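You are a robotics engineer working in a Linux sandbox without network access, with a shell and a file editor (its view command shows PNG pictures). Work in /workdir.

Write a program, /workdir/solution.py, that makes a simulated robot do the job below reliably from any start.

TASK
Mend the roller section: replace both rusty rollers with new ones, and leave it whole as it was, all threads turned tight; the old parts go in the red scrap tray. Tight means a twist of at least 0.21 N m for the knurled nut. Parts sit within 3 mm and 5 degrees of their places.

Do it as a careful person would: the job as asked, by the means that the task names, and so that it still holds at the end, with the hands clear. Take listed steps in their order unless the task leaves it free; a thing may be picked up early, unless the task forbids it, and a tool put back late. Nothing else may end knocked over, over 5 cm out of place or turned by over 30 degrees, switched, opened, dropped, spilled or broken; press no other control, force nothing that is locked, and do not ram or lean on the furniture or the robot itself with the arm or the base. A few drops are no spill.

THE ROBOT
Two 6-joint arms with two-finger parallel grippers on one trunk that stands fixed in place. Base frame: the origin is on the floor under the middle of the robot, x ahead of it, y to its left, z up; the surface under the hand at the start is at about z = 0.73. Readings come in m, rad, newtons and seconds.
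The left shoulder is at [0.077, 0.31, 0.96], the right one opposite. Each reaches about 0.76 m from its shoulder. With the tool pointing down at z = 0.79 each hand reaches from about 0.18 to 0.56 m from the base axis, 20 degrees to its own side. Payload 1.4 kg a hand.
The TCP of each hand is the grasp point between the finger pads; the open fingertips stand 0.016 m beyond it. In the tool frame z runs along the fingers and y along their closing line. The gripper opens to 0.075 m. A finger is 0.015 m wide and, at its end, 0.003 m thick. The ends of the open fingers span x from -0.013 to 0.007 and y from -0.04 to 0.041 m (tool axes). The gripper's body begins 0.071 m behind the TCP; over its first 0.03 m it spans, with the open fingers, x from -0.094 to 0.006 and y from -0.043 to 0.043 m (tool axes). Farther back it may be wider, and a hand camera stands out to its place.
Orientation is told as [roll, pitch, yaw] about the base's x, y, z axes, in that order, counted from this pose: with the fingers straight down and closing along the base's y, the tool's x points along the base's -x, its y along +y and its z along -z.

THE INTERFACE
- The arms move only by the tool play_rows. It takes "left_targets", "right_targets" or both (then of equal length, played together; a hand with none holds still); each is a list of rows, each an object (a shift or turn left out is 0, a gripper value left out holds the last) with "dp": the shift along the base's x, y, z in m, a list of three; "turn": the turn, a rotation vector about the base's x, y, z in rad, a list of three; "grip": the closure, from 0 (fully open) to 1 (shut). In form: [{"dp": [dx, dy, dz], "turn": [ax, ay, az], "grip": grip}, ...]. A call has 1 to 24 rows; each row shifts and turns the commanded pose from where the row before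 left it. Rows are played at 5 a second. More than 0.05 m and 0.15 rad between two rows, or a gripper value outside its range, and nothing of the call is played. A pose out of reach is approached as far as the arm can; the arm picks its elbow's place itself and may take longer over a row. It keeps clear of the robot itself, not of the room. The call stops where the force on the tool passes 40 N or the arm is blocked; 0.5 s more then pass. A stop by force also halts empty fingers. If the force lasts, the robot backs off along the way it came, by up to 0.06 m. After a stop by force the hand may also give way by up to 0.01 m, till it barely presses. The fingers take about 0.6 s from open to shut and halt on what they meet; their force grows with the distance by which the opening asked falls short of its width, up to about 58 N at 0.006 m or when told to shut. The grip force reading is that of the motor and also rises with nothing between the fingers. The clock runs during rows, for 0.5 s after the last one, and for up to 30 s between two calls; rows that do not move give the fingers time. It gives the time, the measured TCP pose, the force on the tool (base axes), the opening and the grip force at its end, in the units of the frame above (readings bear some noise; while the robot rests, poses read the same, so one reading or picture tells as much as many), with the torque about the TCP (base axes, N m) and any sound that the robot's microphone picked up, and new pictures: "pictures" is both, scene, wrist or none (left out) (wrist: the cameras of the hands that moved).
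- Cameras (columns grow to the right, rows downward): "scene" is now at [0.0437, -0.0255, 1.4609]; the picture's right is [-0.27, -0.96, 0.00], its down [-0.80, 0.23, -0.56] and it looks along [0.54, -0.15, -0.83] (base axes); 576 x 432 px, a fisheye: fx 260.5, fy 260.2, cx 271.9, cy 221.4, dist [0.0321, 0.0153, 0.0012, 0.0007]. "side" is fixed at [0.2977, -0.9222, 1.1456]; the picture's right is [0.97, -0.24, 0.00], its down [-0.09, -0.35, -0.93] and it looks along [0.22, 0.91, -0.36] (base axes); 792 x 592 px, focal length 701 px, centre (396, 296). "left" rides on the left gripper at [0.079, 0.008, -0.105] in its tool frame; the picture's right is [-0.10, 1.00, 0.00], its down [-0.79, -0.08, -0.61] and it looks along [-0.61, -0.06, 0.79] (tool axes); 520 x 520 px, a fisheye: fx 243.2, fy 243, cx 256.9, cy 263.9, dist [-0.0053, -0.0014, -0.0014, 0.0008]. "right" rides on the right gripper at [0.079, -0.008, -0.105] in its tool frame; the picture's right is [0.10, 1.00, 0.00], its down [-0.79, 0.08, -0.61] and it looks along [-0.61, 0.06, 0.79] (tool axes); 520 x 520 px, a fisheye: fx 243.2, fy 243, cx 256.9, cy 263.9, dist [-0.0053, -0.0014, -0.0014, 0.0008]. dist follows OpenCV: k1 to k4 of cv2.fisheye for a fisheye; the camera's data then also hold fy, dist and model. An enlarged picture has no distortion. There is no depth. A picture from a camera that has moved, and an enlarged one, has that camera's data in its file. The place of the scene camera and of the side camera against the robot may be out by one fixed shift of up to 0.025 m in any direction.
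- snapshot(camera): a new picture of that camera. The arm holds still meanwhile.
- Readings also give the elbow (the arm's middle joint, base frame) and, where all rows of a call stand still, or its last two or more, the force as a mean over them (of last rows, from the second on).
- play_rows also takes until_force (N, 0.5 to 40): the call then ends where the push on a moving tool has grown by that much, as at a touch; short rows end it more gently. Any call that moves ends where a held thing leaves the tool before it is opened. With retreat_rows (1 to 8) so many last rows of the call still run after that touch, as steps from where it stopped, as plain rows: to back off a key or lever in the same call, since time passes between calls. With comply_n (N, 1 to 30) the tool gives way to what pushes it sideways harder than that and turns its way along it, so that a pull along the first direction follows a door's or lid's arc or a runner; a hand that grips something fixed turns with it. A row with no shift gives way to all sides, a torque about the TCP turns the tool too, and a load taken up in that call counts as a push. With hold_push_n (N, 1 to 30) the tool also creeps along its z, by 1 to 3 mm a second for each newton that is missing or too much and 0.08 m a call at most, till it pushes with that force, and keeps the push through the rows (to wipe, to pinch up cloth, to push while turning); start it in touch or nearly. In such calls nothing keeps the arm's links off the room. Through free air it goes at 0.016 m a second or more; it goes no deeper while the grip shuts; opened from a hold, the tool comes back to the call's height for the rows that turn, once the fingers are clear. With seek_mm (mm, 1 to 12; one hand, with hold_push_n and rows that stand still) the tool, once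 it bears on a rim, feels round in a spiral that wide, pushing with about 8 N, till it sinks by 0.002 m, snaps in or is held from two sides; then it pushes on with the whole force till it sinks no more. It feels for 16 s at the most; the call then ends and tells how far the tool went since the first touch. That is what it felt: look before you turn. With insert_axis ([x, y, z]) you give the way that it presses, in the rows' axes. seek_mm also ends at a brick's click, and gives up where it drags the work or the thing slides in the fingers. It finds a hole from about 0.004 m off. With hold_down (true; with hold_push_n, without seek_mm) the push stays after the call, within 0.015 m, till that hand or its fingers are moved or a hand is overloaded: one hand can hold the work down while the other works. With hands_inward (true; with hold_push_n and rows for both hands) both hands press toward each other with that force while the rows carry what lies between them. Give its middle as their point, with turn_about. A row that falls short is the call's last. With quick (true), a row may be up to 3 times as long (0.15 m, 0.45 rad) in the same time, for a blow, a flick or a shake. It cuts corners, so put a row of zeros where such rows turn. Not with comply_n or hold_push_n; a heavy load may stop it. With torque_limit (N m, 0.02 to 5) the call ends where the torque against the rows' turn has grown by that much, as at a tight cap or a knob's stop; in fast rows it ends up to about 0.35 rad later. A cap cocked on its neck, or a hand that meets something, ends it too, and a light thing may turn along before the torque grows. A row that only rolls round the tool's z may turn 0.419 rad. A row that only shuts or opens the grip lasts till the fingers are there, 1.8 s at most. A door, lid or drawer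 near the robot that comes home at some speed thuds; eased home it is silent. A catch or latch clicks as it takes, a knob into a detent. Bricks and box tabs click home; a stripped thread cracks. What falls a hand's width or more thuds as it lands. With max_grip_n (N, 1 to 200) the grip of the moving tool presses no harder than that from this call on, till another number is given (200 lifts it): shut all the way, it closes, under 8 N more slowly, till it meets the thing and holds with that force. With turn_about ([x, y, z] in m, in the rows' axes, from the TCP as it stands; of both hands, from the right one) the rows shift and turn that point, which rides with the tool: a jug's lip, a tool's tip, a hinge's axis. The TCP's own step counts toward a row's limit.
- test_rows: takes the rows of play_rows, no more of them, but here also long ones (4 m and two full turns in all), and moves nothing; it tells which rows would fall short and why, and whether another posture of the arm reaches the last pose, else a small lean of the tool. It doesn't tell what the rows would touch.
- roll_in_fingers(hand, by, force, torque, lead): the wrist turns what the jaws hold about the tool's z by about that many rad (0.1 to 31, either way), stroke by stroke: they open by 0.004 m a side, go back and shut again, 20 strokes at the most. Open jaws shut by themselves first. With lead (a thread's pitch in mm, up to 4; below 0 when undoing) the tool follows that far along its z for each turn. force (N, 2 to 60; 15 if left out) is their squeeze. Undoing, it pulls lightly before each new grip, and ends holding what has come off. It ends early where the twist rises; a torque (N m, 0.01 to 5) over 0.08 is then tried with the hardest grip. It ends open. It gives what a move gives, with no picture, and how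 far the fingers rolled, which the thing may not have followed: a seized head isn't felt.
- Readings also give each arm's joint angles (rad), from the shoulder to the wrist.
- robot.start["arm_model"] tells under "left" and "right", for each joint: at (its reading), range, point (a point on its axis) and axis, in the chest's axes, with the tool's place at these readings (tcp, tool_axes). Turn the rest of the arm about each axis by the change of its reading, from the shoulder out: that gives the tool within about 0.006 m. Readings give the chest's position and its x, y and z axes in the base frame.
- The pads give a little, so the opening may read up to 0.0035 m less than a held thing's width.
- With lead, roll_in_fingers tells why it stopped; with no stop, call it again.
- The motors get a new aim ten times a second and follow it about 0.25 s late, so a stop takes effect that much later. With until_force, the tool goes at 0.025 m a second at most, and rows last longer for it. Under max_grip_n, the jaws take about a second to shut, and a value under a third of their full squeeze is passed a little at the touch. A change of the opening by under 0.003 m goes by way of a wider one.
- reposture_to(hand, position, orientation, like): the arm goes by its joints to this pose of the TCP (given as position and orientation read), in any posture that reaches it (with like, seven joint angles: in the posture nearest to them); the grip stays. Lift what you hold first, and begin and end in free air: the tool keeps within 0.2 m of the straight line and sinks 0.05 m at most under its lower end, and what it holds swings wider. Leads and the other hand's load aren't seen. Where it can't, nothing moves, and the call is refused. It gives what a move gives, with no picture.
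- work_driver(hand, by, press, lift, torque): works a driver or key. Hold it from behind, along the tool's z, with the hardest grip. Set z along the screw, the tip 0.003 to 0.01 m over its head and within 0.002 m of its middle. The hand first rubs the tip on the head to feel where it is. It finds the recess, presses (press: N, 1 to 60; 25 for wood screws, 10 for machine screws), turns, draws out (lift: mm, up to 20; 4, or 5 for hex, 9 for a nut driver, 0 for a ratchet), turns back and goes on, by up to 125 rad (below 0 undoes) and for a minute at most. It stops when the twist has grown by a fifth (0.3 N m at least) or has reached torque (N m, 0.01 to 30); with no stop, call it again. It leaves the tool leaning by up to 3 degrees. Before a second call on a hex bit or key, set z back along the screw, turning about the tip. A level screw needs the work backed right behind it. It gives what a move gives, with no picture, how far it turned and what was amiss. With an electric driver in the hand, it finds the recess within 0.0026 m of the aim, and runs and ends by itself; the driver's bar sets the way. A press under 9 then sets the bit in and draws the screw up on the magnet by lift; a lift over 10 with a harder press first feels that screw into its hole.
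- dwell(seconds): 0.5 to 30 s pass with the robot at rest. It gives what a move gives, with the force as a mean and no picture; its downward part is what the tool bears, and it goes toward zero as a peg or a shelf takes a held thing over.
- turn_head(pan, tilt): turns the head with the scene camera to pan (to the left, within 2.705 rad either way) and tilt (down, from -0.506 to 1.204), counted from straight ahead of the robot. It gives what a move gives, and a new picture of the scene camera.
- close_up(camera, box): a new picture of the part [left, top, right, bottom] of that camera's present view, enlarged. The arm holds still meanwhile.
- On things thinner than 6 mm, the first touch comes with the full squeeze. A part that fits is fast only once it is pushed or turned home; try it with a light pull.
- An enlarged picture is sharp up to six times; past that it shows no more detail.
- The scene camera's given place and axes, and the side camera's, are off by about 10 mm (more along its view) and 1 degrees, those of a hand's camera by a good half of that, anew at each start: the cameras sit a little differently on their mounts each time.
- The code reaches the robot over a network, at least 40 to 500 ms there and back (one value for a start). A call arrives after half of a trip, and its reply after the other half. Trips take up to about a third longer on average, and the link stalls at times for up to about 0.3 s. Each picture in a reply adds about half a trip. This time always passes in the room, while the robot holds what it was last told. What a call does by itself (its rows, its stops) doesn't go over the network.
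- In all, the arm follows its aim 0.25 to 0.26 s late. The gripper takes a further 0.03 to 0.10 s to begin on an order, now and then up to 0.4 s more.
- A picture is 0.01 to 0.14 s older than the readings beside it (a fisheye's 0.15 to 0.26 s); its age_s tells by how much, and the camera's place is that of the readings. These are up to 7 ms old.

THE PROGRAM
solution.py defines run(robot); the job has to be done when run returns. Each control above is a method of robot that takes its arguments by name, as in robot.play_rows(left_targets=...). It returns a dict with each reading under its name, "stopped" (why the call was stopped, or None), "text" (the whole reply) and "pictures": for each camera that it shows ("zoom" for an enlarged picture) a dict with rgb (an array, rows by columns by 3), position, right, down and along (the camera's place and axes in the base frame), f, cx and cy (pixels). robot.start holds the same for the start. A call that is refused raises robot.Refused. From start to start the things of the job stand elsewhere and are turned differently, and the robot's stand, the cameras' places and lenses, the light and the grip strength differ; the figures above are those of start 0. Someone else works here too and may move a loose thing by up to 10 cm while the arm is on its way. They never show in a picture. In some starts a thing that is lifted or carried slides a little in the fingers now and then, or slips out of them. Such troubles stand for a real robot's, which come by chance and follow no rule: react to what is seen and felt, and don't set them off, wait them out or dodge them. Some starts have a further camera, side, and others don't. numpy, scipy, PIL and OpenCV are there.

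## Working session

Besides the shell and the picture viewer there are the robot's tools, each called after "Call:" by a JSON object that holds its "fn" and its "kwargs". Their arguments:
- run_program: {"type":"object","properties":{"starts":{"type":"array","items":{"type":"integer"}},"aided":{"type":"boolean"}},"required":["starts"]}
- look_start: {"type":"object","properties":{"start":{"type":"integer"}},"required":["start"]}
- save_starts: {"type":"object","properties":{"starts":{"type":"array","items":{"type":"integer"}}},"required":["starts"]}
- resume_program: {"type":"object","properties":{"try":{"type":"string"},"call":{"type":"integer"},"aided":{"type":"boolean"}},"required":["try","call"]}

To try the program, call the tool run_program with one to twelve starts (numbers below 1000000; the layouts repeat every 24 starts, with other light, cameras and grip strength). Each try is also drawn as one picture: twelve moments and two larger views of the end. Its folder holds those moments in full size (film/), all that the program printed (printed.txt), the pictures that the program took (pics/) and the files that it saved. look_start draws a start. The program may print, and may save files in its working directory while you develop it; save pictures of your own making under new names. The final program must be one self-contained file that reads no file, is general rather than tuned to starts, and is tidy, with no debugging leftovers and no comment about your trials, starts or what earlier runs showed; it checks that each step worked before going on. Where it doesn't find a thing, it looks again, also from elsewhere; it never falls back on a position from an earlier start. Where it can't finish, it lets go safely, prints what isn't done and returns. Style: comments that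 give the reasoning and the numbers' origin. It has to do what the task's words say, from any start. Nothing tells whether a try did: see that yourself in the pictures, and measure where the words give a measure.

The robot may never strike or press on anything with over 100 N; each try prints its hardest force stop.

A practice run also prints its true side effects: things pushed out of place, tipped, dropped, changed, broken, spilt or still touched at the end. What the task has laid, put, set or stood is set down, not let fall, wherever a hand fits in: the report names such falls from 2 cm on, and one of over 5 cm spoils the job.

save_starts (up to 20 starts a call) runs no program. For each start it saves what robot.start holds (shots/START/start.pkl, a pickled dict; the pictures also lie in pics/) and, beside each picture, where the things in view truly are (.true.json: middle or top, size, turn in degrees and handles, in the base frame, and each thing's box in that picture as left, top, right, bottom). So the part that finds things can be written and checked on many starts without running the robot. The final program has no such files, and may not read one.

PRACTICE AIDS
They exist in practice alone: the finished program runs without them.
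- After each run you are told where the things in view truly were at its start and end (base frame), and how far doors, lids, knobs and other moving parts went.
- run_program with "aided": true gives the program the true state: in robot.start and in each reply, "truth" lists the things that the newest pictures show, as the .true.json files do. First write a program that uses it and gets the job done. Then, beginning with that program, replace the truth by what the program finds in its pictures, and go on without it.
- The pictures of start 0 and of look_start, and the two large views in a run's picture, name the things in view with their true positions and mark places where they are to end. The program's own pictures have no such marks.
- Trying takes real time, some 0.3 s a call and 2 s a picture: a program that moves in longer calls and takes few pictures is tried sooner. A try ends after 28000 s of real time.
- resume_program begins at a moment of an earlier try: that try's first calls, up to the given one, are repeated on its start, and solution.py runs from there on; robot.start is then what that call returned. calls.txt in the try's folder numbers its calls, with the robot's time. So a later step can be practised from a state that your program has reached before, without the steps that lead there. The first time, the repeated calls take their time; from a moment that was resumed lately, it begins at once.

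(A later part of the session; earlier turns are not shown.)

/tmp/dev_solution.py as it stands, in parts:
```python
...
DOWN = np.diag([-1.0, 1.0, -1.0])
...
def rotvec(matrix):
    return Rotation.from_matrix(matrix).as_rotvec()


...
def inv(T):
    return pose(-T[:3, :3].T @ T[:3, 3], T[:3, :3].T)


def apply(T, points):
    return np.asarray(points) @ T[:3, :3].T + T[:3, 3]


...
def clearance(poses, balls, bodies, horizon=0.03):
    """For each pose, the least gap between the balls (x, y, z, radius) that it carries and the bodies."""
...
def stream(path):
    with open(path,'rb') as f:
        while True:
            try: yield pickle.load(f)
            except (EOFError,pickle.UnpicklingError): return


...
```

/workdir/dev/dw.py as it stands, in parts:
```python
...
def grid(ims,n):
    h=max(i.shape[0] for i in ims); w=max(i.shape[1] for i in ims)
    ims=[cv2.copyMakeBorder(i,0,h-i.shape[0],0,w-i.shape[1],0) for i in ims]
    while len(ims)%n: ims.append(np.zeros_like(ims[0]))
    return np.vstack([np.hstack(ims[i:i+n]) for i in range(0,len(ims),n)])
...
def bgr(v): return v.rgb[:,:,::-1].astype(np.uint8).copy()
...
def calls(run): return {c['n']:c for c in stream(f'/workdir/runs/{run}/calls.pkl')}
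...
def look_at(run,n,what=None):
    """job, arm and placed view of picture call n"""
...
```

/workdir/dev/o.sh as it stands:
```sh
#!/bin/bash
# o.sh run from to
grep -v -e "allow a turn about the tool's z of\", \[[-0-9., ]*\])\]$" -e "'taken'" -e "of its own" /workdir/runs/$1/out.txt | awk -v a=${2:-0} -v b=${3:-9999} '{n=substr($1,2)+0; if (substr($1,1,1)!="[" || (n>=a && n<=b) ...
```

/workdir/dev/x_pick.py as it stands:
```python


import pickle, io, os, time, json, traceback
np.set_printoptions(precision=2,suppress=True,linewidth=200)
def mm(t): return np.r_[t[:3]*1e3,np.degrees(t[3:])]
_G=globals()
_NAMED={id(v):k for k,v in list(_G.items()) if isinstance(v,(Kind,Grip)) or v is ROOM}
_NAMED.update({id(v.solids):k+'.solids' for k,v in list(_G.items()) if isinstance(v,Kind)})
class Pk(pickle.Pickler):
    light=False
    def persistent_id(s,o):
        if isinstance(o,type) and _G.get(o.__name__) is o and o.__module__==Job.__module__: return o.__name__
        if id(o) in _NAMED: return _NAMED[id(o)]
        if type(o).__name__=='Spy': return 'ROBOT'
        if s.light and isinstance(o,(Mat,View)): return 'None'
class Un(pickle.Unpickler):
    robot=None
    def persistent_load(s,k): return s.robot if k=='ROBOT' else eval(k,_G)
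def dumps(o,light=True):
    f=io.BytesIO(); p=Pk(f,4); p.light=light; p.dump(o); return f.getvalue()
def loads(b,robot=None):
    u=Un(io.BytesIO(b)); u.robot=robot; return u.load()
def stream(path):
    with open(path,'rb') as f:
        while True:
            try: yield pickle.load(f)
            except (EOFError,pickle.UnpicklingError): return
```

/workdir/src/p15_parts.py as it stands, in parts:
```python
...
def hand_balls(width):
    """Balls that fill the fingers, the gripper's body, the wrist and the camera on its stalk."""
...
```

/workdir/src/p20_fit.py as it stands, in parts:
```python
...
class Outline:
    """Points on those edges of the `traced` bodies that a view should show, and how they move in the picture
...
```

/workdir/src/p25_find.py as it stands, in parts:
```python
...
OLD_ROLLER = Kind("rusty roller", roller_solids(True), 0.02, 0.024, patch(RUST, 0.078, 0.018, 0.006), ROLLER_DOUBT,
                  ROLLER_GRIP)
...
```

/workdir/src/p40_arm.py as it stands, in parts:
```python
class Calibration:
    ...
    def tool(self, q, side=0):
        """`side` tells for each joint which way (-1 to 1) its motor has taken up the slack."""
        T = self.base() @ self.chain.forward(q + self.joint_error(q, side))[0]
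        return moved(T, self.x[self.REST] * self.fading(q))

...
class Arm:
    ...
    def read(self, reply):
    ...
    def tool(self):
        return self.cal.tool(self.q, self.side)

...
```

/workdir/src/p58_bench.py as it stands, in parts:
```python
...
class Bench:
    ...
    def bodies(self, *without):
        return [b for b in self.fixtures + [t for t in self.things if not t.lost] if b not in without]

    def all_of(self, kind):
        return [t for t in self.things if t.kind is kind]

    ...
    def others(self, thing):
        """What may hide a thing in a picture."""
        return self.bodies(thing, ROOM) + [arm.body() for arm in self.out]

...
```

Call:
{"fn": "run_program", "kwargs": {"starts": [1,0,10,4], "aided": true}}

```text
start 1: the program ran to its end; ended at 686 s after 243 calls; force stops 0; side effects: none; picture: runs/021_start1/film.png
truly, at the start (base frame, m): steel roller middle [0.324, 0.208, 0.758], turned -98.0 degrees; steel roller middle [0.395, -0.155, 0.774], turned -90.0 degrees; steel roller middle [0.518, 0.042, 0.75], turned 126.0 degrees; steel roller middle [0.395, -0.295, 0.774], turned -90.0 degrees; guide bar middle [0.302, -0.19, 0.789], turned -90.0 degrees; guide bar middle [0.488, -0.19, 0.789], turned -90.0 degrees; knurled nut middle [0.302, -0.19, 0.808], turned -90.0 degrees; knurled nut middle [0.488, -0.19, 0.808], turned -90.0 degrees; rusty roller middle [0.395, -0.085, 0.774], turned -90.0 degrees; rusty roller middle [0.395, -0.225, 0.774], turned -90.0 degrees; red scrap tray top [0.365, -0.525, 0.733], turned -90.0 degrees; roller cradle middle [0.319, 0.172, 0.74], turned -98.0 degrees; scrap tray middle [0.365, -0.525, 0.752], turned -90.0 degrees; leaflet middle [0.707, -0.303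, 0.863], turned -87.0 degrees
truly, at the end (base frame, m): steel roller middle [0.324, 0.208, 0.758], turned -98.0 degrees; steel roller middle [0.395, -0.155, 0.774], turned -90.0 degrees; steel roller middle [0.397, -0.225, 0.774], turned 90.0 degrees; steel roller middle [0.395, -0.295, 0.774], turned -90.0 degrees; guide bar middle [0.247, -0.178, 0.739], turned -90.0 degrees; guide bar middle [0.54, -0.231, 0.739], turned -90.0 degrees; knurled nut middle [0.242, 0.073, 0.74], turned 23.0 degrees; knurled nut middle [0.385, 0.025, 0.74], turned 50.0 degrees; rusty roller middle [0.365, -0.561, 0.754], turned -90.0 degrees; rusty roller middle [0.364, -0.495, 0.754], turned -90.0 degrees; red scrap tray top [0.365, -0.525, 0.733], turned -90.0 degrees; roller cradle middle [0.319, 0.172, 0.74], turned -98.0 degrees; scrap tray middle [0.365, -0.525, 0.752], turned -90.0 degrees; spare reflector middle [0.345, 0.635, 0.739], turned 10.0 degrees
truly, parts that move: brown mailer right front ear turns from 90 (shut) to 0 (open) degrees: -0 at the start, -0 to -0 on the way, -0 at the end; brown mailer right outer wall turns from 90 (shut) to 0 (open) degrees: 0 at the start, 0 to 0 on the way, 0 at the end; brown mailer front wall turns from 90 (shut) to 0 (open) degrees: 0 at the start, 0 to 0 on the way, 0 at the end; brown mailer right inner wall turns from 90 (shut) to 0 (open) degrees: 0 at the start, 0 to 0 on the way, 0 at the end; brown mailer right wall top turns from 90 (shut) to 0 (open) degrees: 0 at the start, 0 to 0 on the way, 0 at the end
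GIVEUP fit the new rollers no way was found to move the new roller

start 0: the program ran to its end; ended at 574 s after 178 calls; force stops 0; side effects: rr bar0 is still touched; picture: runs/021_start0/film.png
truly, at the start (base frame, m): steel roller middle [0.521, 0.363, 0.75], turned -90.0 degrees; steel roller middle [0.495, -0.055, 0.774], turned -90.0 degrees; steel roller middle [0.502, 0.174, 0.758], turned -125.0 degrees; steel roller middle [0.495, -0.195, 0.774], turned -90.0 degrees; guide bar middle [0.402, -0.09, 0.789], turned -90.0 degrees; guide bar middle [0.588, -0.09, 0.789], turned -90.0 degrees; knurled nut middle [0.402, -0.09, 0.808], turned -90.0 degrees; knurled nut middle [0.588, -0.09, 0.808], turned -90.0 degrees; rusty roller middle [0.495, 0.015, 0.774], turned -90.0 degrees; rusty roller middle [0.495, -0.125, 0.774], turned -90.0 degrees; red scrap tray top [0.465, -0.425, 0.733], turned -90.0 degrees; scrap tray middle [0.465, -0.425, 0.752], turned -90.0 degrees; spare reflector middle [0.445, 0.735, 0.739], turned 10.0 degrees; roller cradle middle [0.523, 0.204, 0.74], turned -125.0 degrees; leaflet middle [0.747, -0.168, 0.863], turned -82.0 degrees
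truly, at the end (base frame, m): steel roller middle [0.521, 0.363, 0.75], turned -90.0 degrees; steel roller middle [0.495, -0.055, 0.774], turned -90.0 degrees; steel roller middle [0.502, 0.174, 0.758], turned -125.0 degrees; steel roller middle [0.495, -0.195, 0.774], turned -90.0 degrees; guide bar middle [0.383, -0.102, 0.876], turned -90.0 degrees; guide bar middle [0.587, -0.09, 0.789], turned -90.0 degrees; knurled nut middle [0.35, -0.263, 0.74], turned -71.0 degrees; knurled nut middle [0.392, 0.132, 0.74], turned -46.0 degrees; rusty roller middle [0.495, 0.015, 0.774], turned -90.0 degrees; rusty roller middle [0.495, -0.125, 0.774], turned -90.0 degrees; red scrap tray top [0.465, -0.425, 0.733], turned -90.0 degrees; scrap tray middle [0.465, -0.425, 0.752], turned -90.0 degrees; leaflet middle [0.747, -0.168, 0.863], turned -82.0 degrees; roller cradle middle [0.523, 0.204, 0.74], turned -125.0 degrees; spare reflector middle [0.445, 0.735, 0.739], turned 10.0 degrees
truly, parts that move: brown mailer right front ear turns from 90 (shut) to 0 (open) degrees: -0 at the start, -0 to -0 on the way, -0 at the end; brown mailer right inner wall turns from 90 (shut) to 0 (open) degrees: 0 at the start, 0 to 0 on the way, 0 at the end
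GIVEUP take the bars off the bar can't be set down as it is held

start 10: the program ran to its end; ended at 800 s after 260 calls; force stops 0; side effects: none; picture: runs/021_start10/film.png
truly, at the start (base frame, m): steel roller middle [0.455, 0.591, 0.75], turned -139.0 degrees; steel roller middle [0.424, 0.417, 0.774], turned -45.0 degrees; steel roller middle [0.266, 0.354, 0.75], turned -127.0 degrees; steel roller middle [0.523, 0.318, 0.774], turned -45.0 degrees; guide bar middle [0.383, 0.327, 0.789], turned -45.0 degrees; guide bar middle [0.515, 0.458, 0.789], turned -45.0 degrees; knurled nut middle [0.383, 0.327, 0.808], turned -45.0 degrees; knurled nut middle [0.515, 0.458, 0.808], turned -45.0 degrees; rusty roller middle [0.375, 0.467, 0.774], turned -45.0 degrees; rusty roller middle [0.474, 0.368, 0.774], turned -45.0 degrees; red scrap tray top [0.665, 0.134, 0.733], turned -45.0 degrees; roller cradle middle [0.202, 0.598, 0.74], turned -45.0 degrees; leaflet middle [0.685, 0.598, 0.863], turned -39.0 degrees
truly, at the end (base frame, m): steel roller middle [0.455, 0.591, 0.75], turned -139.0 degrees; steel roller middle [0.424, 0.417, 0.774], turned -45.0 degrees; steel roller middle [0.266, 0.354, 0.75], turned -127.0 degrees; steel roller middle [0.523, 0.318, 0.774], turned -45.0 degrees; guide bar middle [0.373, 0.223, 0.739], turned -30.0 degrees; guide bar middle [0.464, 0.079, 0.739], turned -45.0 degrees; knurled nut middle [0.246, 0.473, 0.74], turned 130.0 degrees; knurled nut middle [0.316, 0.67, 0.74], turned 110.0 degrees; rusty roller middle [0.375, 0.467, 0.774], turned -45.0 degrees; rusty roller middle [0.473, 0.368, 0.774], turned -45.0 degrees; red scrap tray top [0.665, 0.134, 0.733], turned -45.0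 degrees; leaflet middle [0.685, 0.598, 0.863], turned -39.0 degrees; scrap tray middle [0.665, 0.134, 0.752], turned -45.0 degrees; roller cradle middle [0.202, 0.598, 0.74], turned -45.0 degrees
GIVEUP put the rusty rollers in the tray the fingers did not get around the rusty roller

start 4: the program ran to its end; ended at 745 s after 207 calls; force stops 0; side effects: none; picture: runs/021_start4/film.png
truly, at the start (base frame, m): steel roller middle [0.436, 0.271, 0.75], turned -73.0 degrees; steel roller middle [0.545, -0.105, 0.774], turned -90.0 degrees; steel roller middle [0.417, 0.061, 0.75], turned 93.0 degrees; steel roller middle [0.545, -0.245, 0.774], turned -90.0 degrees; guide bar middle [0.452, -0.14, 0.789], turned -90.0 degrees; guide bar middle [0.638, -0.14, 0.789], turned -90.0 degrees; knurled nut middle [0.452, -0.14, 0.808], turned -90.0 degrees; knurled nut middle [0.638, -0.14, 0.808], turned -90.0 degrees; rusty roller middle [0.545, -0.035, 0.774], turned -90.0 degrees; rusty roller middle [0.545, -0.175, 0.774], turned -90.0 degrees; red scrap tray top [0.515, -0.475, 0.733], turned -90.0 degrees; roller cradle middle [0.515, 0.18, 0.74], turned -90.0 degrees; scrap tray middle [0.515, -0.475, 0.752], turned -90.0 degrees
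truly, at the end (base frame, m): steel roller middle [0.436, 0.271, 0.75], turned -73.0 degrees; steel roller middle [0.545, -0.105, 0.774], turned -90.0 degrees; steel roller middle [0.417, 0.061, 0.75], turned 93.0 degrees; steel roller middle [0.545, -0.245, 0.774], turned -90.0 degrees; guide bar middle [0.384, -0.169, 0.739], turned -90.0 degrees; guide bar middle [0.638, -0.14, 0.789], turned -90.0 degrees; knurled nut middle [0.448, -0.351, 0.74], turned -91.0 degrees; knurled nut middle [0.517, -0.354, 0.74], turned -124.0 degrees; rusty roller middle [0.545, -0.035, 0.774], turned -90.0 degrees; rusty roller middle [0.545, -0.175, 0.774], turned -90.0 degrees; red scrap tray top [0.515, -0.475, 0.733], turned -90.0 degrees; scrap tray middle [0.515, -0.475, 0.752], turned -90.0 degrees; roller cradle middle [0.515, 0.18, 0.74], turned -90.0 degrees; leaflet middle [0.82, -0.116, 0.863], turned -80.0 degrees; spare reflector middle [0.495, 0.685, 0.739], turned 10.0 degrees; brown mailer right front ear middle [0.363, 0.885, 0.731], turned to -0.0 degrees (shut 90.0, open 0.0)
truly, parts that move: brown mailer right front ear turns from 90 (shut) to 0 (open) degrees: -0 at the start, -0 to -0 on the way, -0 at the end; brown mailer right inner wall turns from 90 (shut) to 0 (open) degrees: 0 at the start, 0 to 0 on the way, 0 at the end; brown mailer right wall top turns from 90 (shut) to 0 (open) degrees: 0 at the start, 0 to 0 on the way, 0 at the end
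GIVEUP take the bars off no way was found to move the bar
```

```bash
cd /workdir; cat > dev/b.sh <<'EOF'
#!/bin/bash
# brief log: b.sh run from to
/workdir/dev/o.sh $1 $2 $3 | grep -v -e '^ ' -e ' stroke' -e '  look . placed 0.[6-9]. \[ *-\?[0-2]\.[0-9]* *-\?[0-2]\.[0-9]* *-\?[0-2]\.' -e 'look . placed 1' | sed -e 's/drift/d/' -e 's/tilt(true)/t/' -e 's/  */ /g' -e 's/\[ /[/g' -e 's/^\[\([0-9]*\) [0-9]*\]/\1/' | cut -c1-${W:-125}
EOF
chmod +x dev/b.sh; dev/b.sh 021_start1 170 | head -50; echo; dev/b.sh 021_start0 150 | head -32
```

```text
171 grasp rusty roller 56/55/57 w 39.4 [-1.9 -34.8 85.6 0.1 -2.7] slid [0.6 -0.1 0.3 -0. 2.4 -0.2] err [-0.9 0.2 -0.4] yaw 0.
174 grasp rusty roller 79/79/79 w 39.4 [-31.1 -308.3 66.7 -0.2 2.7] slid [-1.1 -0.1 -0.5 0. -2.6 0.1] err [0.9 -3.3 0.7] yaw 
178 lower True [-30.8 -308.7 24.1 0.2 0.3] F [1.4, -0.4, 5.9]
181 look r placed 0.57 [-0.2 -0.3 0. 0. -0. -0. ]
181 locate rusty roller 78 [-30.7 -309.4 24.1 0.2 -0.3] moved [0. -0.7 -0. 0. 0.6 0. ] err [0.3 -4.4 0.1] yaw 0.2 t 1.0
181 STEP 12 scrap rusty roller cpu 59
183 locate scrap tray 79 [-32. -335.6 0.8 0. 0.2] moved [-0.4 -0.5 0.4 -0.1 -0.1 -0.1] 
183 plan rusty roller[r off-3 p0 t-0]
187 reach True [-0.3 -0.7 -0.2 -0.1 -0.2 -0.1]
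191 grasp rusty roller 74/64/63 w 39.7 [-2.8 103.7 84.3 -0.1 -0.2] slid [0.7 -0.8 -1. 0. -0.2 0.2] err [-1.8 -0.3 0.3] yaw -0
194 grasp rusty roller 78/78/79 w 39.7 [-31. -375. 68.8 -0.1 0.2] slid [-1.7 0. 0.2 0. 0. 0. ] err [0. -4. 1.8] yaw -0.1 t 11
197 lower True [-30.1 -374.7 25.1 0.2 0.4] F [1.8, 1.7, 5.0]
200 locate rusty roller 66 [-29.2 -375.5 25. 0.2 -0.2] moved [0.9 -0.8 -0.1 0. 0.6 0.1] err [0.8 -4.5 1. ] yaw 0.2 t 11.0
200 STEP 13 seat new roller cpu 64
200 plan new roller[r off-5 p30 t0]
203 locate new roller 81 [125.1 234.2 17.3 35.8 1. ] moved [1.6 1.4 -2.7 0.9 -1.4 -0. ] err [2.1 2.2 -2.7] yaw -0.2 t 0.0
203 CHANGE nut [-9.3 215.2 13.1 48. 0. ] -> [-26.7 283.9 15.1 1.9 0. ] err [-16.7 68.9 5.1] yaw 0.0 t 0.0
203 reach False 
203 plan new roller[r off-5 p30 t0]
205 locate new roller 77 [125.3 234.2 18. 35.7 1.5] moved [0.3 0. -2. 0.3 -0.5 -0.1] err [2.3 2.2 -2. ] yaw -0.3 t 0.0
208 reach True [0.1 -0.1 0.2 0. 0. -0.1]
212 grasp new roller 71/78/77 w 39.4 [119.9 229.8 52.4 35.8 -1.7] slid [-0. -0.7 -2.7 -0.1 1.8 -0.1] err [0.9 0.8 0.4] yaw -0
215 grasp new roller 81 w 39.4 [-5.3 -34.5 84.3 -0.1 -1.4] slid [0.1 -0. -0.6 -0. 0.1 -0. ] err [0.7 0.5 0.3] yaw -0.1 t 1.0
217 dab 25 aim [0.3 0. -0. ] d [0. 0. 0.] at [-0.8 0.4 0.2] h 18.2 tilt -0.3 F [-0.3, 1.0, 1.1]
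219 dab 11 aim [-0.3 -0.2 0. ] d [0. 0. 0.] at [2.3 0.1 -0.1] h 6.1 tilt 0.8 F [-1.8, -0.6, 0.5]
222 lower True [2.9 -35.4 44. -0.2 0.6] F [-2.7, -1.9, 7.0]
225 locate new roller 73 [1.1 -35. 44.5 -0.5 0. ] moved [-1.8 0.5 0.6 0. 0.6 -0.3] err [-0.9 0. 0.5] yaw -0.5 t 0.0
225 STEP 14 seat new roller cpu 68
225 plan new roller[l off3 p-0 t-24]
230 look l placed 0.76 [0.2 -0.2 3.3 -0.3 -0.5 0.3]
230 locate new roller 15/68/6/4/76 [-69.7 400.8 25.5 -7.5 -1.4] moved [20.2 -31.7 5.5 -0.3 -1.7 -1.4] err [1.3 2.8 -2.5] yaw 
230 reach False 
230 plan new roller[l off-41 p-0 t-0]
232 locate new roller 87 [-69.9 401. 26. -8.4 0.3] moved [-0.2 0.2 0.5 0.3 1.7 -1. ] err [1.1 3. -2. ] yaw -0.4 t 0.0
232 CHANGE nut [-140.3 303.5 14. 1.9 -0. ] -> [-9.7 218. 14. 1.9 0. ] err [0.3 3. 4. ] yaw 0.0 t 0.0
232 CHANGE nut [-26.7 283.9 15.1 1.9 0. ] -> [-153.4 266. 14. 1.9 -0. ] err [-0.4 3. 4. ] yaw 0.0 t 0.0
232 reach False 
232 plan new roller[l off25 p0 t0]
234 locate new roller 50/69/12/13/17/67 [-68.8 400. 25.3 -8.6 -0.4] moved [1. -1. -0.7 -0.1 -0.7 -0.2] err [2.2 2. -2.7] yaw 
234 CHANGE nut [-9.7 218. 14. 1.9 0. ] -> [-122.4 434.5 14. 1.9 0. ] err [30.6 171.5 4. ] yaw 0.0 t 0.0
234 reach False 
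234 SETBACK no way was found to move the new roller
237 SETBACK no way was found to move the new roller
238 SETBACK no way was found to move the new roller
239 SETBACK no way was found to move the new roller
240 SETBACK no way was found to move the new roller
241 SETBACK no way was found to move the new roller
242 SETBACK no way was found to move the new roller
243 SETBACK no way was found to move the new roller
243 GIVEUP fit the new rollers no way was found to move the new roller

152 grasp nut 96 w 26.7 [-105.5 221. 31.5 21.6 -0. ] slid [0.1 -0. -0.2 0. 0.3 -0. ] err [-1.5 0. 4.5] yaw 0.0 t 1.0
152 CHANGE new roller [26.2 453.7 20. 0.5 -0.6] -> [15.8 475.6 20. 11.6 -0.4] err [-10.2 22.6 0. ] yaw 11.6 t 0.0
152 lower None [-105.5 221. 31.5 21.6 -0. ] F [-0.3, -0.8, 1.1]
154 grasp nut 96 w 26.7 [-105.3 222.4 31.2 21.7 0.1] slid [0.1 0. -0.1 0. 0.1 -0. ] err [-2.3 0.4 4.2] yaw 0.0 t 1.0
154 CHANGE new roller [15.8 475.6 20. 11.6 -0.4] -> [38.5 507.3 20. 11.7 2. ] err [12.5 54.3 0. ] yaw 11.7 t 0.0
154 lower None [-105.3 222.4 31.2 21.7 0.1] F [-0.2, 1.1, 1.6]
156 grasp nut 100 w 26.7 [-106.5 220.9 29.4 21.8 -0. ] slid [0.1 -0. -0.2 -0. -0.1 0. ] err [-1.5 0.9 3.4] yaw 0.0 t 0.0
159 lower True [-105.6 222.3 13.8 21.8 0.3] F [0.5, -0.1, 6.5]
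162 locate nut 57/62/52/21/32/61 [-105. 223.4 15.4 -0. 0.1] moved [0.6 1.1 1.6 -0.1 0.2 -21.8] err [-2. 1.4 5.4] yaw 0.0 t 0.
162 STEP 9 park bar cpu 44
162 plan bar[r off-5 p12 t-0]
166 reach True [-0.6 -0. -1.7 -0.3 0.1 -0.1]
170 grasp bar 89 w 15.8 [-94.2 -0.7 98.2 89.8 -0.7] slid [0. 0.4 -0.7 -0.4 0.3 0.3] err [-0.2 0.3 0.2] yaw 89.8 t 1.0
170 lower False [-94.2 -0.7 98.2 89.8 -0.7] F [0.3, -0.6, -4.1]
170 lower False [-94.2 -0.7 98.2 89.8 -0.7] F [0.3, -0.6, -4.1]
170 SETBACK the bar can't be set down as it is held
172 lower False [-111.6 -11.4 148.8 89.9 -0.9] F [-0.1, -0.6, -2.0]
172 lower False [-111.6 -11.4 148.8 89.9 -0.9] F [-0.1, -0.6, -2.0]
172 SETBACK the bar can't be set down as it is held
173 lower False [-111.7 -11.7 148.4 89.8 -0.9] F [-0.7, 0.0, -1.4]
173 lower False [-111.7 -11.7 148.4 89.8 -0.9] F [-0.7, 0.0, -1.4]
173 SETBACK the bar can't be set down as it is held
174 lower False [-111.8 -12. 148.1 89.8 -0.9] F [-1.3, 0.9, -1.1]
174 lower False [-111.8 -12. 148.1 89.8 -0.9] F [-1.3, 0.9, -1.1]
174 SETBACK the bar can't be set down as it is held
175 lower False [-112. -12.1 147.8 89.8 -0.9] F [-1.0, -0.1, -1.4]
175 lower False [-112. -12.1 147.8 89.8 -0.9] F [-1.0, -0.1, -1.4]
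175 SETBACK the bar can't be set down as it is held
176 lower False [-112. -12.3 147.4 89.8 -1. ] F [-0.8, -0.6, -0.4]
176 lower False [-112. -12.3 147.4 89.8 -1. ] F [-0.8, -0.6, -0.4]
176 SETBACK the bar can't be set down as it is held
177 lower False [-112.2 -12.3 147.2 89.8 -1. ] F [-0.2, -0.2, -0.9]
```

```bash
cd /workdir; dev/b.sh 021_start10 195 | head -24; echo; dev/b.sh 021_start4 185 | head -24
```

```text
196 locate scrap tray 82 [-30.7 -335.4 -0.1 0. -0. ] moved [1. 0.9 -0.3 -0. 0.1 -0.2] 
196 plan rusty roller[l off21 p-12 t-12]
201 SETBACK the fingers did not get around the rusty roller
206 locate scrap tray 75 [-31.9 -335. 0.2 0.2 0.1] moved [-1.1 -0.6 0.3 0.1 -0. 0.2] 
206 plan rusty roller[l off21 p-12 t-12]
212 SETBACK the fingers did not get around the rusty roller
216 locate scrap tray 70 [-32.1 -335.1 0.3 0.2 0.1] moved [-0.1 -0.2 0.1 0.1 0. 0. ] 
216 plan rusty roller[l off21 p-12 t-12]
221 SETBACK the fingers did not get around the rusty roller
225 locate scrap tray 81 [-31. -335.5 0.2 0. -0. ] moved [1. 0.5 -0.1 -0.1 0.1 -0.2] 
225 plan rusty roller[l off21 p-12 t-12]
230 SETBACK the fingers did not get around the rusty roller
235 locate scrap tray 77 [-31.8 -334.8 0.5 0.1 0.1] moved [-1. -0.1 0.3 0.1 -0. 0.1] 
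235 plan rusty roller[l off21 p-12 t-12]
241 SETBACK the fingers did not get around the rusty roller
245 locate scrap tray 68 [-32.5 -334.9 0.5 0.1 0.1] moved [-0.5 -0.6 -0. 0. 0. -0. ] 
245 plan rusty roller[l off21 p-12 t-12]
251 SETBACK the fingers did not get around the rusty roller
255 locate scrap tray 80 [-30.6 -335.2 0.2 -0. -0. ] moved [1.6 1.2 -0.2 -0. 0.1 -0.1] 
255 plan rusty roller[l off21 p-12 t-12]
260 SETBACK the fingers did not get around the rusty roller
260 GIVEUP put the rusty rollers in the tray the fingers did not get around the rusty roller

185 grasp bar 90 w 15.9 [-96. -0.7 96.4 -90. -0.6] slid [-0.7 -0.2 -0.2 0.2 0.2 -0.1] err [0. 0.3 0.4] yaw -90.0 t 1.0
187 grasp bar 91 w 15.9 [-163.3 -29.8 50.9 -89.7 -0.3] slid [0.2 -0. -0.3 0.1 0. -0.1] err [-0.3 0.2 -0.1] yaw -89.7 t 0.0
190 lower True [-162.4 -29. 8.6 90. -0.2] F [-2.5, -1.2, 5.9]
193 locate bar 100 [-162. -29. 8.7 89.9 -0.1] moved [0.5 0. 0.1 0.1 -0. -0. ] err [-1. 0. -0.3] yaw 89.9 t 0.0
193 STEP 10 park bar cpu 37
193 SETBACK no way was found to move the bar
196 SETBACK no way was found to move the bar
199 SETBACK no way was found to move the bar
201 SETBACK no way was found to move the bar
203 SETBACK no way was found to move the bar
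205 SETBACK no way was found to move the bar
206 SETBACK no way was found to move the bar
207 SETBACK no way was found to move the bar
207 GIVEUP take the bars off no way was found to move the bar
```

```bash
cd /workdir; cat src/p25_find.py
```

```text
@functools.lru_cache(6)
def colour_classes(view):
    """For each stuff, how much each pixel looks like it (0 to 1). Colours are taken against the green mat's,
    which cancels the camera's cast and exposure; the bounds are the ranges that the stuffs then cover."""
    log = np.log(view.rgb + 8)
    image = np.dstack([log[..., 0] - log[..., 1], log[..., 2] - log[..., 1], log.mean(-1)])
    # The mat is the greenest of the colours that cover much of the table in front of the robot.
    zone = np.mgrid[0.15:0.8:0.008, -0.7:0.8:0.008, TABLE_Z:1].reshape(3, -1).T
    pixels = view.project(zone)
    seen = view.sample(pixels[None], image)[0][view.shows(pixels) & ((zone - view.T[:3, 3]) @ view.T[:3, 2] > 0)]
    seen = np.vstack([seen[seen[:, 2] > 4.2], (-0.23, -0.03, 4.9)])
    counts, reds, blues = np.histogram2d(*seen.T[:2], (32, 20), ((-0.54, 0.1), (-0.2, 0.2)))
    counts = cv2.blur(counts, (3, 3))
    peaks = np.argwhere((counts == cv2.dilate(counts, np.ones((5, 5)))) & (counts >= 0.2 * counts.max()))
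    i, j = min(peaks, key=sum)
    mat = seen[np.abs(seen[:, :2] - (reds[i] + 0.01, blues[j] + 0.01)).max(1) < 0.05]
    red, blue, light = np.moveaxis(image - np.median(mat, 0).astype(np.float32), -1, 0)

    def within(a, low, high):
        return np.clip(0.5 + np.minimum(a - low, high - a) / 0.05, 0, 1)

    # In strong light the top of a bar is burnt out to white.
    burnt = (view.rgb[..., :2] > np.maximum(0.97 * view.rgb[..., :2].max((0, 1)), 225)).all(-1)
    return {TABLE: within(red, -0.09, 0.09) * within(blue, -0.09, 0.08),
            YELLOW: np.maximum(within(red, 0.14, 0.47) * within(blue, -9, -0.13), np.float32(0.8) * burnt),
            RUST: within(red, 0.46, 0.8) * within(blue, -0.5, -0.06),
            BLUE: within(red, -9, 0.05) * within(blue, 0.22, 9),
            STEEL: within(red, 0.08, 0.42) * within(blue, -0.15, 0.2) * within(light + 4 * (0.1 - blue), -0.25, 9),
            DARK: within(red, 0.05, 0.36) * within(blue + 0.12 * (light < -0.55), 0.07, 0.42) * within(light, -9, -0.12),
            RED: within(red - 2 * np.clip(-blue, -0.1, 0.1), 0.72, 9) * within(blue, -0.3, 0.3)}


class TopView:
    """A square of the level z as the views show it, later views over earlier ones. Each stuff's map runs from -1
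    (not that) to 1, and is 0 where the level is out of sight or behind one of the `known` bodies."""

    def __init__(self, views, z, centre, half, known=()):
        self.cell, self.z = max(0.002, half / 160), z
        steps = np.arange(-half, half, self.cell)
        self.points = np.stack(np.broadcast_arrays(centre[0] + steps, centre[1] + steps[:, None], z), -1)
        self.maps = {}
        for view in views:
            pixels = view.project(self.points)
            seen = view.shows(pixels) & ((self.points - view.T[:3, 3]) @ view.T[:3, 2] > 0.01)
            for stuff, image in colour_classes(view).items():
                self.maps[stuff] = np.where(seen, 2 * view.sample(pixels, image) - 1, self.maps.get(stuff, 0))
        eye = views[0].T[:3, 3]
        hidden = cast(eye, unit(self.points.reshape(-1, 3) - eye), known)[2].reshape(self.points.shape[:2]) >= 0
        hidden = cv2.dilate(hidden.astype(np.uint8), np.ones((3, 3))) > 0
        self.maps = {stuff: np.where(hidden, 0, m).astype(np.float32) for stuff, m in self.maps.items()}

    def matches(self, pattern, turns, count):
        """The best few places for a pattern of (stuff, weight, xs, ys) rectangles, as (score, pose)."""
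        size = int(max(np.hypot(np.abs(xs).max(), np.abs(ys).max()) for _, _, xs, ys in pattern) / self.cell) + 2
        gx, gy = np.meshgrid(*[np.arange(-size, size + 1) * self.cell] * 2)
        scores = []
        for yaw in turns:
            x, y = gx * np.cos(yaw) + gy * np.sin(yaw), gy * np.cos(yaw) - gx * np.sin(yaw)
            kernels = {}
            for stuff, weight, xs, ys in pattern:
                inside = (x >= min(xs)) & (x <= max(xs)) & (y >= min(ys)) & (y <= max(ys))
                kernels[stuff] = kernels.get(stuff, 0) + weight * inside / max(inside.sum(), 1)
            scores.append(sum(cv2.filter2D(self.maps[stuff], -1, kernel, borderType=cv2.BORDER_CONSTANT)
                              for stuff, kernel in kernels.items()))
        score, best = np.max(scores, 0), np.argmax(scores, 0)
        found = []
        for _ in range(count):
            i = np.unravel_index(score.argmax(), score.shape)
            T = pose(self.points[i], rot(Z * turns[best[i]]))
            found.append((score[i], T))
            score[np.all(np.abs(apply(inv(T), self.points)[..., :2]) < (0.6 * size * self.cell, 0.03), -1)] = -9
        return found


def patch(stuff, x, y, gap):
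    """A rectangle of one stuff with half sizes x and y, and other stuff around it from `gap` on."""
    return [(stuff, 0.5, (-x, x), (-y, y))] + [
        part for s in (-1, 1) for part in ((stuff, -0.18, (-x, x), (s * (y + gap), s * (y + gap + 0.012))),
                                           (stuff, -0.07, (s * (x + gap), s * (x + gap + 0.02)), (-y, y)))]


HALF_TURN = np.radians(np.arange(0, 180, 4))
FRAME_PATTERN = [(RUST, 0.3, (-0.07, 0.07), (-0.125, 0.125))] + [
    part for u in (-RAIL_U, RAIL_U) for part in ((YELLOW, 0.5, (u - 0.008, u + 0.008), (-0.16, 0.16)),
                                                 (YELLOW, -0.1, (u - 0.01, u + 0.01), (0.165, 0.2)),
                                                 (YELLOW, -0.1, (u - 0.01, u + 0.01), (-0.2, -0.165)))]
LEAFLET_PATTERN = [(TABLE, -0.4, (0, 0.03), (-0.21, 0.21)), (TABLE, 0.3, (-0.025, 0), (-0.21, 0.21)),
                   (TABLE, 0.15, (0, 0.03), (0.22, 0.26)), (TABLE, 0.15, (0, 0.03), (-0.26, -0.22))]


class Kind:
    """A sort of thing: its solids, its origin's height when it lies on the table, the level and pattern by which
    a top view shows it, how far (m, degrees; in its own axes) it may be from such a match, and how it is held or
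    by how much its `bed` raises what lies in it."""

    def __init__(self, name, solids, rest, level, pattern, doubt, grip=None, turns=HALF_TURN, bed=0.0):
        self.name, self.solids, self.rest, self.level = name, solids, rest, level
        self.pattern, self.doubt, self.grip, self.turns, self.bed = pattern, doubt, grip, turns, bed


ON_STUD = (0.0006, 0.0006, 0.003), (0.5, 0.5, 0)
ROLLER_DOUBT = (0.007, 0.004, 0.005), (0, 3, 3)
NEW_ROLLER_PATTERN = patch(STEEL, 0.076, 0.015, 0.009) + [(BLUE, -0.4, (-0.06, 0.06), (-0.015, 0.015))] + [
    (BLUE, 0.2, (s * 0.072, s * 0.098), (-0.018, 0.018)) for s in (-1, 1)]
NUT = Kind("nut", nut_solids(), KNOB_Z, 0.016, patch(DARK, 0.011, 0.011, 0.013),
           ((0.004, 0.004, 0.002), (1, 1, 0)), NUT_GRIP, [0.0])
BAR = Kind("bar", bar_solids(), BAR_HEIGHT / 2, 0.014, patch(YELLOW, 0.158, 0.008, 0.012),
           ((0.007, 0.004, 0.002), (0.5, 0.5, 2)), BAR_GRIP)
OLD_ROLLER = Kind("rusty roller", roller_solids(True), 0.02, 0.024, patch(RUST, 0.078, 0.018, 0.006), ROLLER_DOUBT,
                  ROLLER_GRIP)
NEW_ROLLER = Kind("new roller", roller_solids(False), 0.02, 0.026, NEW_ROLLER_PATTERN, ROLLER_DOUBT, ROLLER_GRIP)
TRAY = Kind("scrap tray", tray_solids(), 0, 0.025, patch(RED, 0.123, 0.078, 0.012),
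            ((0.008, 0.008, 0.0005), (0.3, 0.3, 3)), bed=0.003)
CRADLE = Kind("cradle", cradle_solids(), 0, 0.014, patch(DARK, 0.07, 0.075, 0.008),
              ((0.007, 0.007, 0.002), (0.5, 0.5, 4)), bed=0.008)


class Thing(Body):
    """A loose thing. It is `seated` while it is a part of the section, and `lost` while its place is unknown;
    a part's `home` is its pose in the whole section."""

    def __init__(self, kind, T, seated=False, lost=False):
        super().__init__(kind.solids, T)
        self.kind, self.seated, self.lost, self.home = kind, seated, lost, None


def showing(view, thing, others):
    """Of 400 places within a thing's bounds, the pixels at which the view should show its main stuff."""
    points = apply(thing.T, thing.low + np.random.default_rng(0).random((400, 3)) * (thing.high - thing.low))
    pixels = view.project(points)
    _, stuff, owner = cast(view.T[:3, 3], unit(points - view.T[:3, 3]), [thing, *others])
    return pixels[(owner == 0) & (stuff == thing.solids[0].stuff) & view.shows(pixels)]


def colour_share(view, thing, others):
    """The share of what the view should show of a thing that has its main colour; 0 if it shows too little."""
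    pixels = showing(view, thing, others)
    return view.sample(pixels[None], colour_classes(view)[thing.solids[0].stuff]).mean() if len(pixels) > 25 else 0.0


def refine(view, thing, others, doubt=None):
    """The thing's pose fitted to the view near where it is believed to be, and the share of its edges found
    there, which is 0 if it isn't there. The prior also allows for some error in the camera's place."""
    root = spread(*doubt, thing.T) if doubt else np.hstack([spread(*thing.kind.doubt, thing.T),
                                                            spread((0.003, 0.003, 0.0005), 0)[:, :3]])
    motion, share, _ = fit(view, [thing], others, thing.T[:3, 3], root)
    T = motion @ thing.T
    return T, share if share > 0.45 and (doubt or colour_share(view, thing.at(T), others) > 0.45) else 0.0


def hunt(views, kind, known, beneath, centre, half, mat):
    """Where the views show a thing of this kind on the mat around a place, apart from the `known` bodies and
    maybe on those `beneath`; None unless a candidate's edges bear it out or its colours are beyond doubt."""
    top = TopView(views, TABLE_Z + kind.level, centre, half, known)
    best = 0.92, None
    for score, T in top.matches(kind.pattern, kind.turns, 4):
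        seeing = [view for view in views if view.shows(view.project(T[:3, 3]), 5)]
        if score < 0.2 or not seeing or not mat.holds(T[:3, 3]):
            continue
        if any(body.solids is kind.solids and np.linalg.norm(body.T[:2, 3] - T[:2, 3]) < 0.02 for body in known):
            continue
        beds = [b.kind.bed for b in beneath if np.all(np.abs(apply(inv(b.T), T[:3, 3])[:2]) < b.high[:2] - 0.01)]
        T[2, 3] = TABLE_Z + kind.rest + max(beds, default=0) * (kind.grip is not None)
        view = max(seeing, key=lambda v: v.f[0] * v.shows(v.project(apply(T, kind.solids[0].corners))).mean())
        fitted, share = refine(view, Thing(kind, T), known + beneath)
        if share:
            # The distance is the least sure part of a fit, and nothing sinks into what it lies on.
            ray = fitted[:3, 3] - view.T[:3, 3]
            T = pose(ray * max(0, T[2, 3] - fitted[2, 3]) / ray[2]) @ fitted
        if score + share > best[0]:
            best = score + share, T
    return best[1]


class Mat:
    """The green mat that the work lies on: its outline, and how far each place on it is from unknown things."""

    def __init__(self, views, centre, half):
        self.views, self.centre, self.half = views, centre, half
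        top = TopView(views, TABLE_Z, centre, half)
        self.cell, self.points = top.cell, top.points
        green = cv2.morphologyEx((top.maps[TABLE] > 0).astype(np.uint8), cv2.MORPH_OPEN, np.ones((3, 3)))
        _, labels, stats, _ = cv2.connectedComponentsWithStats(green)
        main = 1 + np.argmax(stats[1:, cv2.CC_STAT_AREA]) if len(stats) > 1 else 0
        self.hull = ConvexHull(self.points[labels == main][:, :2]).equations
        self.survey([])

    def holds(self, points):
        return (points[..., :2] @ self.hull[:, :2].T + self.hull[:, 2]).max(-1) < 0

    def survey(self, known):
        """What `known` bodies hide counts as free, since they are kept clear of by their own shapes."""
        seen = TopView(self.views, TABLE_Z, self.centre, self.half, known).maps[TABLE]
        free = cv2.morphologyEx((seen >= 0).astype(np.uint8), cv2.MORPH_CLOSE, np.ones((4, 4))) * self.holds(self.points)
        self.space = cv2.distanceTransform(free.astype(np.uint8), cv2.DIST_L2, 5) * self.cell

    def room(self, points):
        cells = np.round((points[..., :2] - self.points[0, 0, :2]) / self.cell).astype(int).clip(0, len(self.space) - 1)
        return self.space[cells[..., 1], cells[..., 0]]
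```

```bash
cd /workdir; cat > /tmp/a.py <<'EOF'
exec(open('/workdir/dev/dw.py').read())
ims=[]
for run,n in (('021_start1',203),('021_start1',234),('021_start0',152),('021_start0',154)):
    job,arm,v=look_at(run,n)
    im=bgr(v)
    for t in job.things:
        if not t.seated and not t.lost and t is not arm.held:
            o=Outline(v,[t],job.others(t),np.zeros(3)) 
            for p in o.pixels: cv2.circle(im,(int(p[0]),int(p[1])),0,(255,0,255),-1)
    ims.append(im)
cv2.imwrite('/tmp/o.png',grid(ims,2))
EOF
python3 /tmp/a.py
```

```text
(no output)
```

View /tmp/o.png

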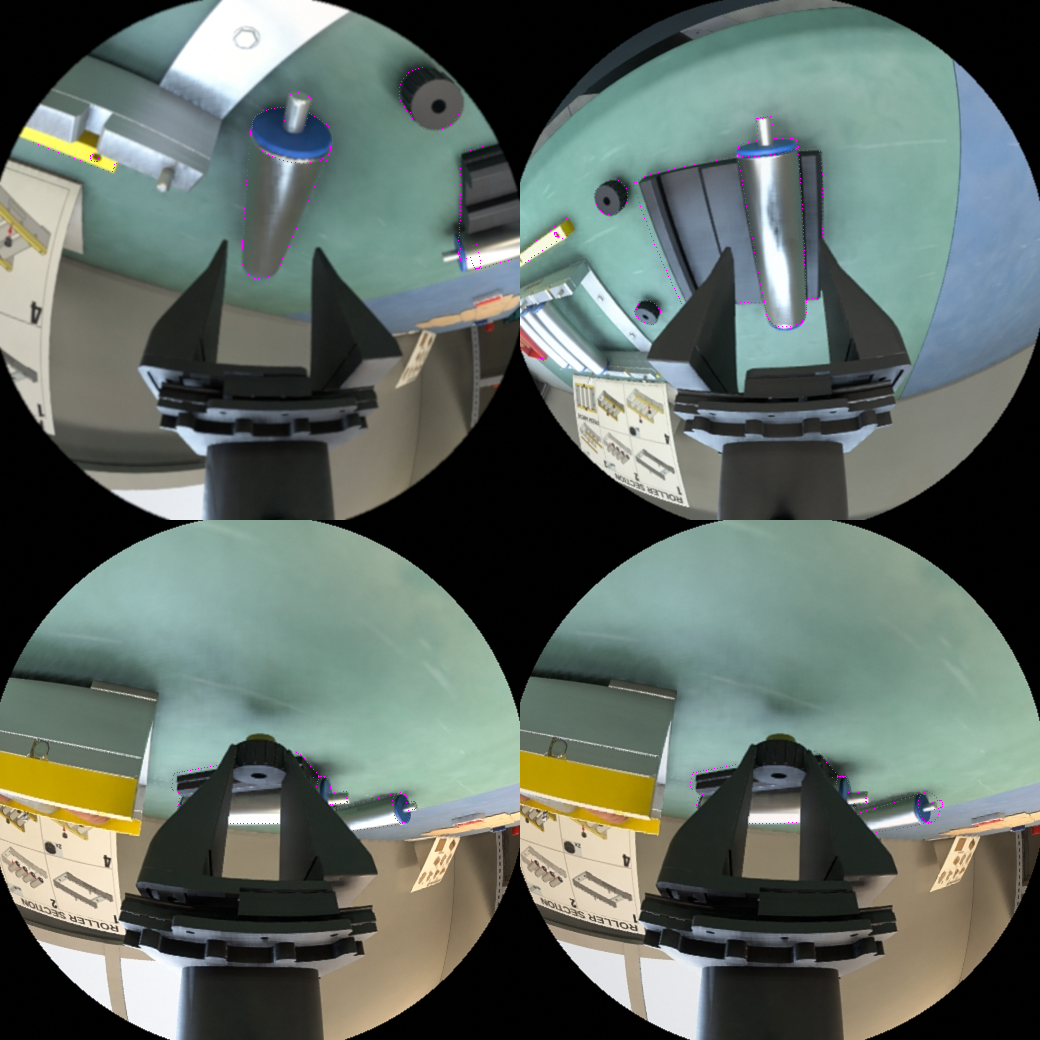

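```bash
cd /workdir; cat > dev/jumps.py <<'EOF'
# things that truly moved or fell while no hand was at them
exec(open('/workdir/dev/dw.py').read())
for run in sys.argv[1:]:
    known=[]; seen=set(); last={}
    for c in stream(f'/workdir/runs/{run}/calls.pkl'):
        r=c['r']
        if 'left_position' in r: last=r
        hands=np.array([last[h+'_position'] for h in ('left','right')]) if last else np.zeros((2,3))
        for t in r.get('truth') or []:
            if 'centre' not in t or t['name'] not in ('steel roller','rusty roller','guide bar','knurled nut','scrap tray','roller cradle','leaflet'): continue
            p=np.array(t['centre']); d=np.linalg.norm(hands-p,axis=1).min()
            same=[q for n,q in known if n==t['name'] and np.linalg.norm(q-p)<0.012]
            if not same:
                if c['n']>24 and d>0.075 and t['name']!='leaflet': print(run,c['n'],c['tag'][:14],t['name'],p,'hand %.0f mm'%(d*1e3),t.get('tilt'))
                known.append((t['name'],p))
EOF
python3 dev/jumps.py $(ls runs | grep -e '^01[2-9]' -e '^02' | while read r; do [ -f runs/$r/calls.pkl ] && echo $r; done) 2>&1 | head -30
```

```text
015_start1 527 screw the nuts knurled nut [ 0.52 -0.12  0.74] hand 122 mm 49
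016_start1 303  steel roller [ 0.4  -0.09  0.77] hand 294 mm 23
016_start1 303  steel roller [ 0.39 -0.15  0.77] hand 262 mm 5
016_start1 303  steel roller [ 0.54 -0.13  0.78] hand 259 mm 115
016_start1 303  steel roller [ 0.4  -0.29  0.77] hand 250 mm 0
016_start1 303  guide bar [ 0.25 -0.18  0.74] hand 356 mm 0
016_start1 303  guide bar [ 0.53 -0.23  0.74] hand 275 mm 0
016_start1 303  knurled nut [0.32 0.03 0.74] hand 416 mm 0
016_start1 303  knurled nut [0.39 0.02 0.74] hand 390 mm 0
016_start1 303  rusty roller [ 0.36 -0.49  0.75] hand 371 mm 12
016_start1 303  rusty roller [ 0.36 -0.56  0.75] hand 421 mm 11
016_start1 303  scrap tray [ 0.36 -0.53  0.75] hand 392 mm 0
019_start4 92 measure the ar knurled nut [ 0.61 -0.16  0.74] hand 80 mm 49
021_start1 126 take the bars  knurled nut [0.24 0.07 0.74] hand 285 mm 0
```

```bash
cd /workdir; cat > /tmp/a.py <<'EOF'
exec(open('/workdir/dev/dw.py').read())
# start 10: reach failure
run='021_start10'; C=calls(run); job,arm,v=look_at(run,199) if C[199]['name']=='snapshot' else look_at(run,198)
for n in range(197,203):
    c=C[n]; r=c['r']
    if 'left_position' in r: arm.read(r); T=inv(job.frame.T)@arm.tool; print(n,c['name'],len(c['args'].get('left_targets',[])),(T[:3,3]*1e3).round(1),np.degrees(rotvec(T[:3,:3]@DOWN)).round(1),r['left_contact_force'],r['left_torque'],arm.q,r['left_grip_width'])
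print((arm.lead*1e3).round(0))
for t in job.all_of(OLD_ROLLER): print(apply(inv(job.frame.T),t.T[:3,3]))
cv2.imwrite('/tmp/o.png',bgr(v))
EOF
python3 /tmp/a.py; dev/o.sh 021_start10 196 201
```

```text
197 play_rows 23 [ 32.1 -22.8  99.6] [-11.8  11.7  -1.3] [-0.9, -0.7, 0.7] [0.04, 0.02, 0.04] [-0.39  1.09  0.84  1.34  1.26  0.47] 0.0516
199 play_rows 11 [ 19.7 -31.2  51.2] [-11.6  12.2  -1. ] [-3.1, 0.4, 1.9] [0.04, -0.04, 0.02] [-0.36  1.11  1.    1.16  1.25  0.5 ] 0.0516
200 play_rows 10 [ 23.6 -33.3  57.9] [-12.1  11.5  -1.3] [-1.1, -1.5, 6.0] [0.46, -0.1, 0.05] [-0.37  1.1   0.97  1.17  1.25  0.49] 0.0515
201 play_rows 10 [ 23.  -33.1  57.7] [-12.1  11.6  -1.2] [0.5, -0.1, 6.7] [0.62, -0.15, 0.06] [-0.37  1.1   0.98  1.17  1.25  0.5 ] 0.0515
202 dwell 0 [ 23.  -33.1  57.7] [-12.1  11.6  -1.2] [0.1, -0.5, 6.7] [0.63, -0.11, 0.07] [-0.37  1.1   0.98  1.17  1.25  0.5 ] 0.0515
[[ -9. -29. -10. -15. -19. -13.]
 [  8.  26.  14.   8.  14.  12.]]
[ 0.   -0.03  0.04]
[0.   0.11 0.04]
[196 573]   look l placed 0.91 [-0.1 -0.5 -0.  -0.  -0.  -0. ]
[196 573]   locate scrap tray 82 [ -30.7 -335.4   -0.1    0.    -0. ] moved [ 1.   0.9 -0.3 -0.   0.1 -0.2] 
[196 573]  plan rusty roller[l off21 p-12 t-12]
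[198 586]   look l placed 0.97 [ 0.7  0.1 -0.2 -0.  -0.1  0. ]
[201 595] SETBACK the fingers did not get around the rusty roller
```

```bash
cd /workdir; ls runs/021_start10/film | head -30; cat > /tmp/a.py <<'EOF'
exec(open('/workdir/dev/dw.py').read())
run='021_start10'; C=calls(run); job,arm,v=look_at(run,198)
for n in (199,200,201):
    arm.read(C[n]['r']); B=hand_balls(0.052)
    for b in job.bodies():
        g=np.array([clearance(arm.tool[None],x[None],[b])[0] for x in B])
        if g.min()<0.012: print(n,getattr(getattr(b,'kind',0),'name','fix'),(apply(inv(job.frame.T),b.T[:3,3])*1e3).round(0),'%.1f'%(g.min()*1e3),(B[g.argmin()]*1e3).round(0))
EOF
python3 /tmp/a.py
```

```text
00_0s.png
01_19s.png
02_75s.png
03_103s.png
04_143s.png
05_181s.png
06_254s.png
07_319s.png
08_397s.png
09_499s.png
10_693s.png
11_800s.png
199 fix [0. 0. 0.] 11.0 [-42.  37. -50.  11.]
199 rusty roller [  0. -35.  44.] 3.8 [  3. -28.   9.   2.]
199 new roller [ 0. 35. 44.] 10.5 [-31.  32. -26.   6.]
200 fix [0. 0. 0.] 9.3 [-42.  37. -50.  11.]
200 rusty roller [  0. -35.  44.] 4.8 [-2. 28. 14.  2.]
201 fix [0. 0. 0.] 9.7 [-42.  37. -50.  11.]
201 rusty roller [  0. -35.  44.] 5.0 [ 3. 28. 14.  2.]
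```

```bash
cd /workdir; python3 -c "
import cv2,numpy as np
ims=[cv2.imread('runs/021_start10/film/'+f) for f in ('10_693s.png','11_800s.png')]; print(ims[0].shape)
cv2.imwrite('/tmp/o.png',ims[1])"; ls runs/021_start10/pics | tail -3
```

```text
(400, 640, 3)
302_left.png
304_left.json
304_left.png
```

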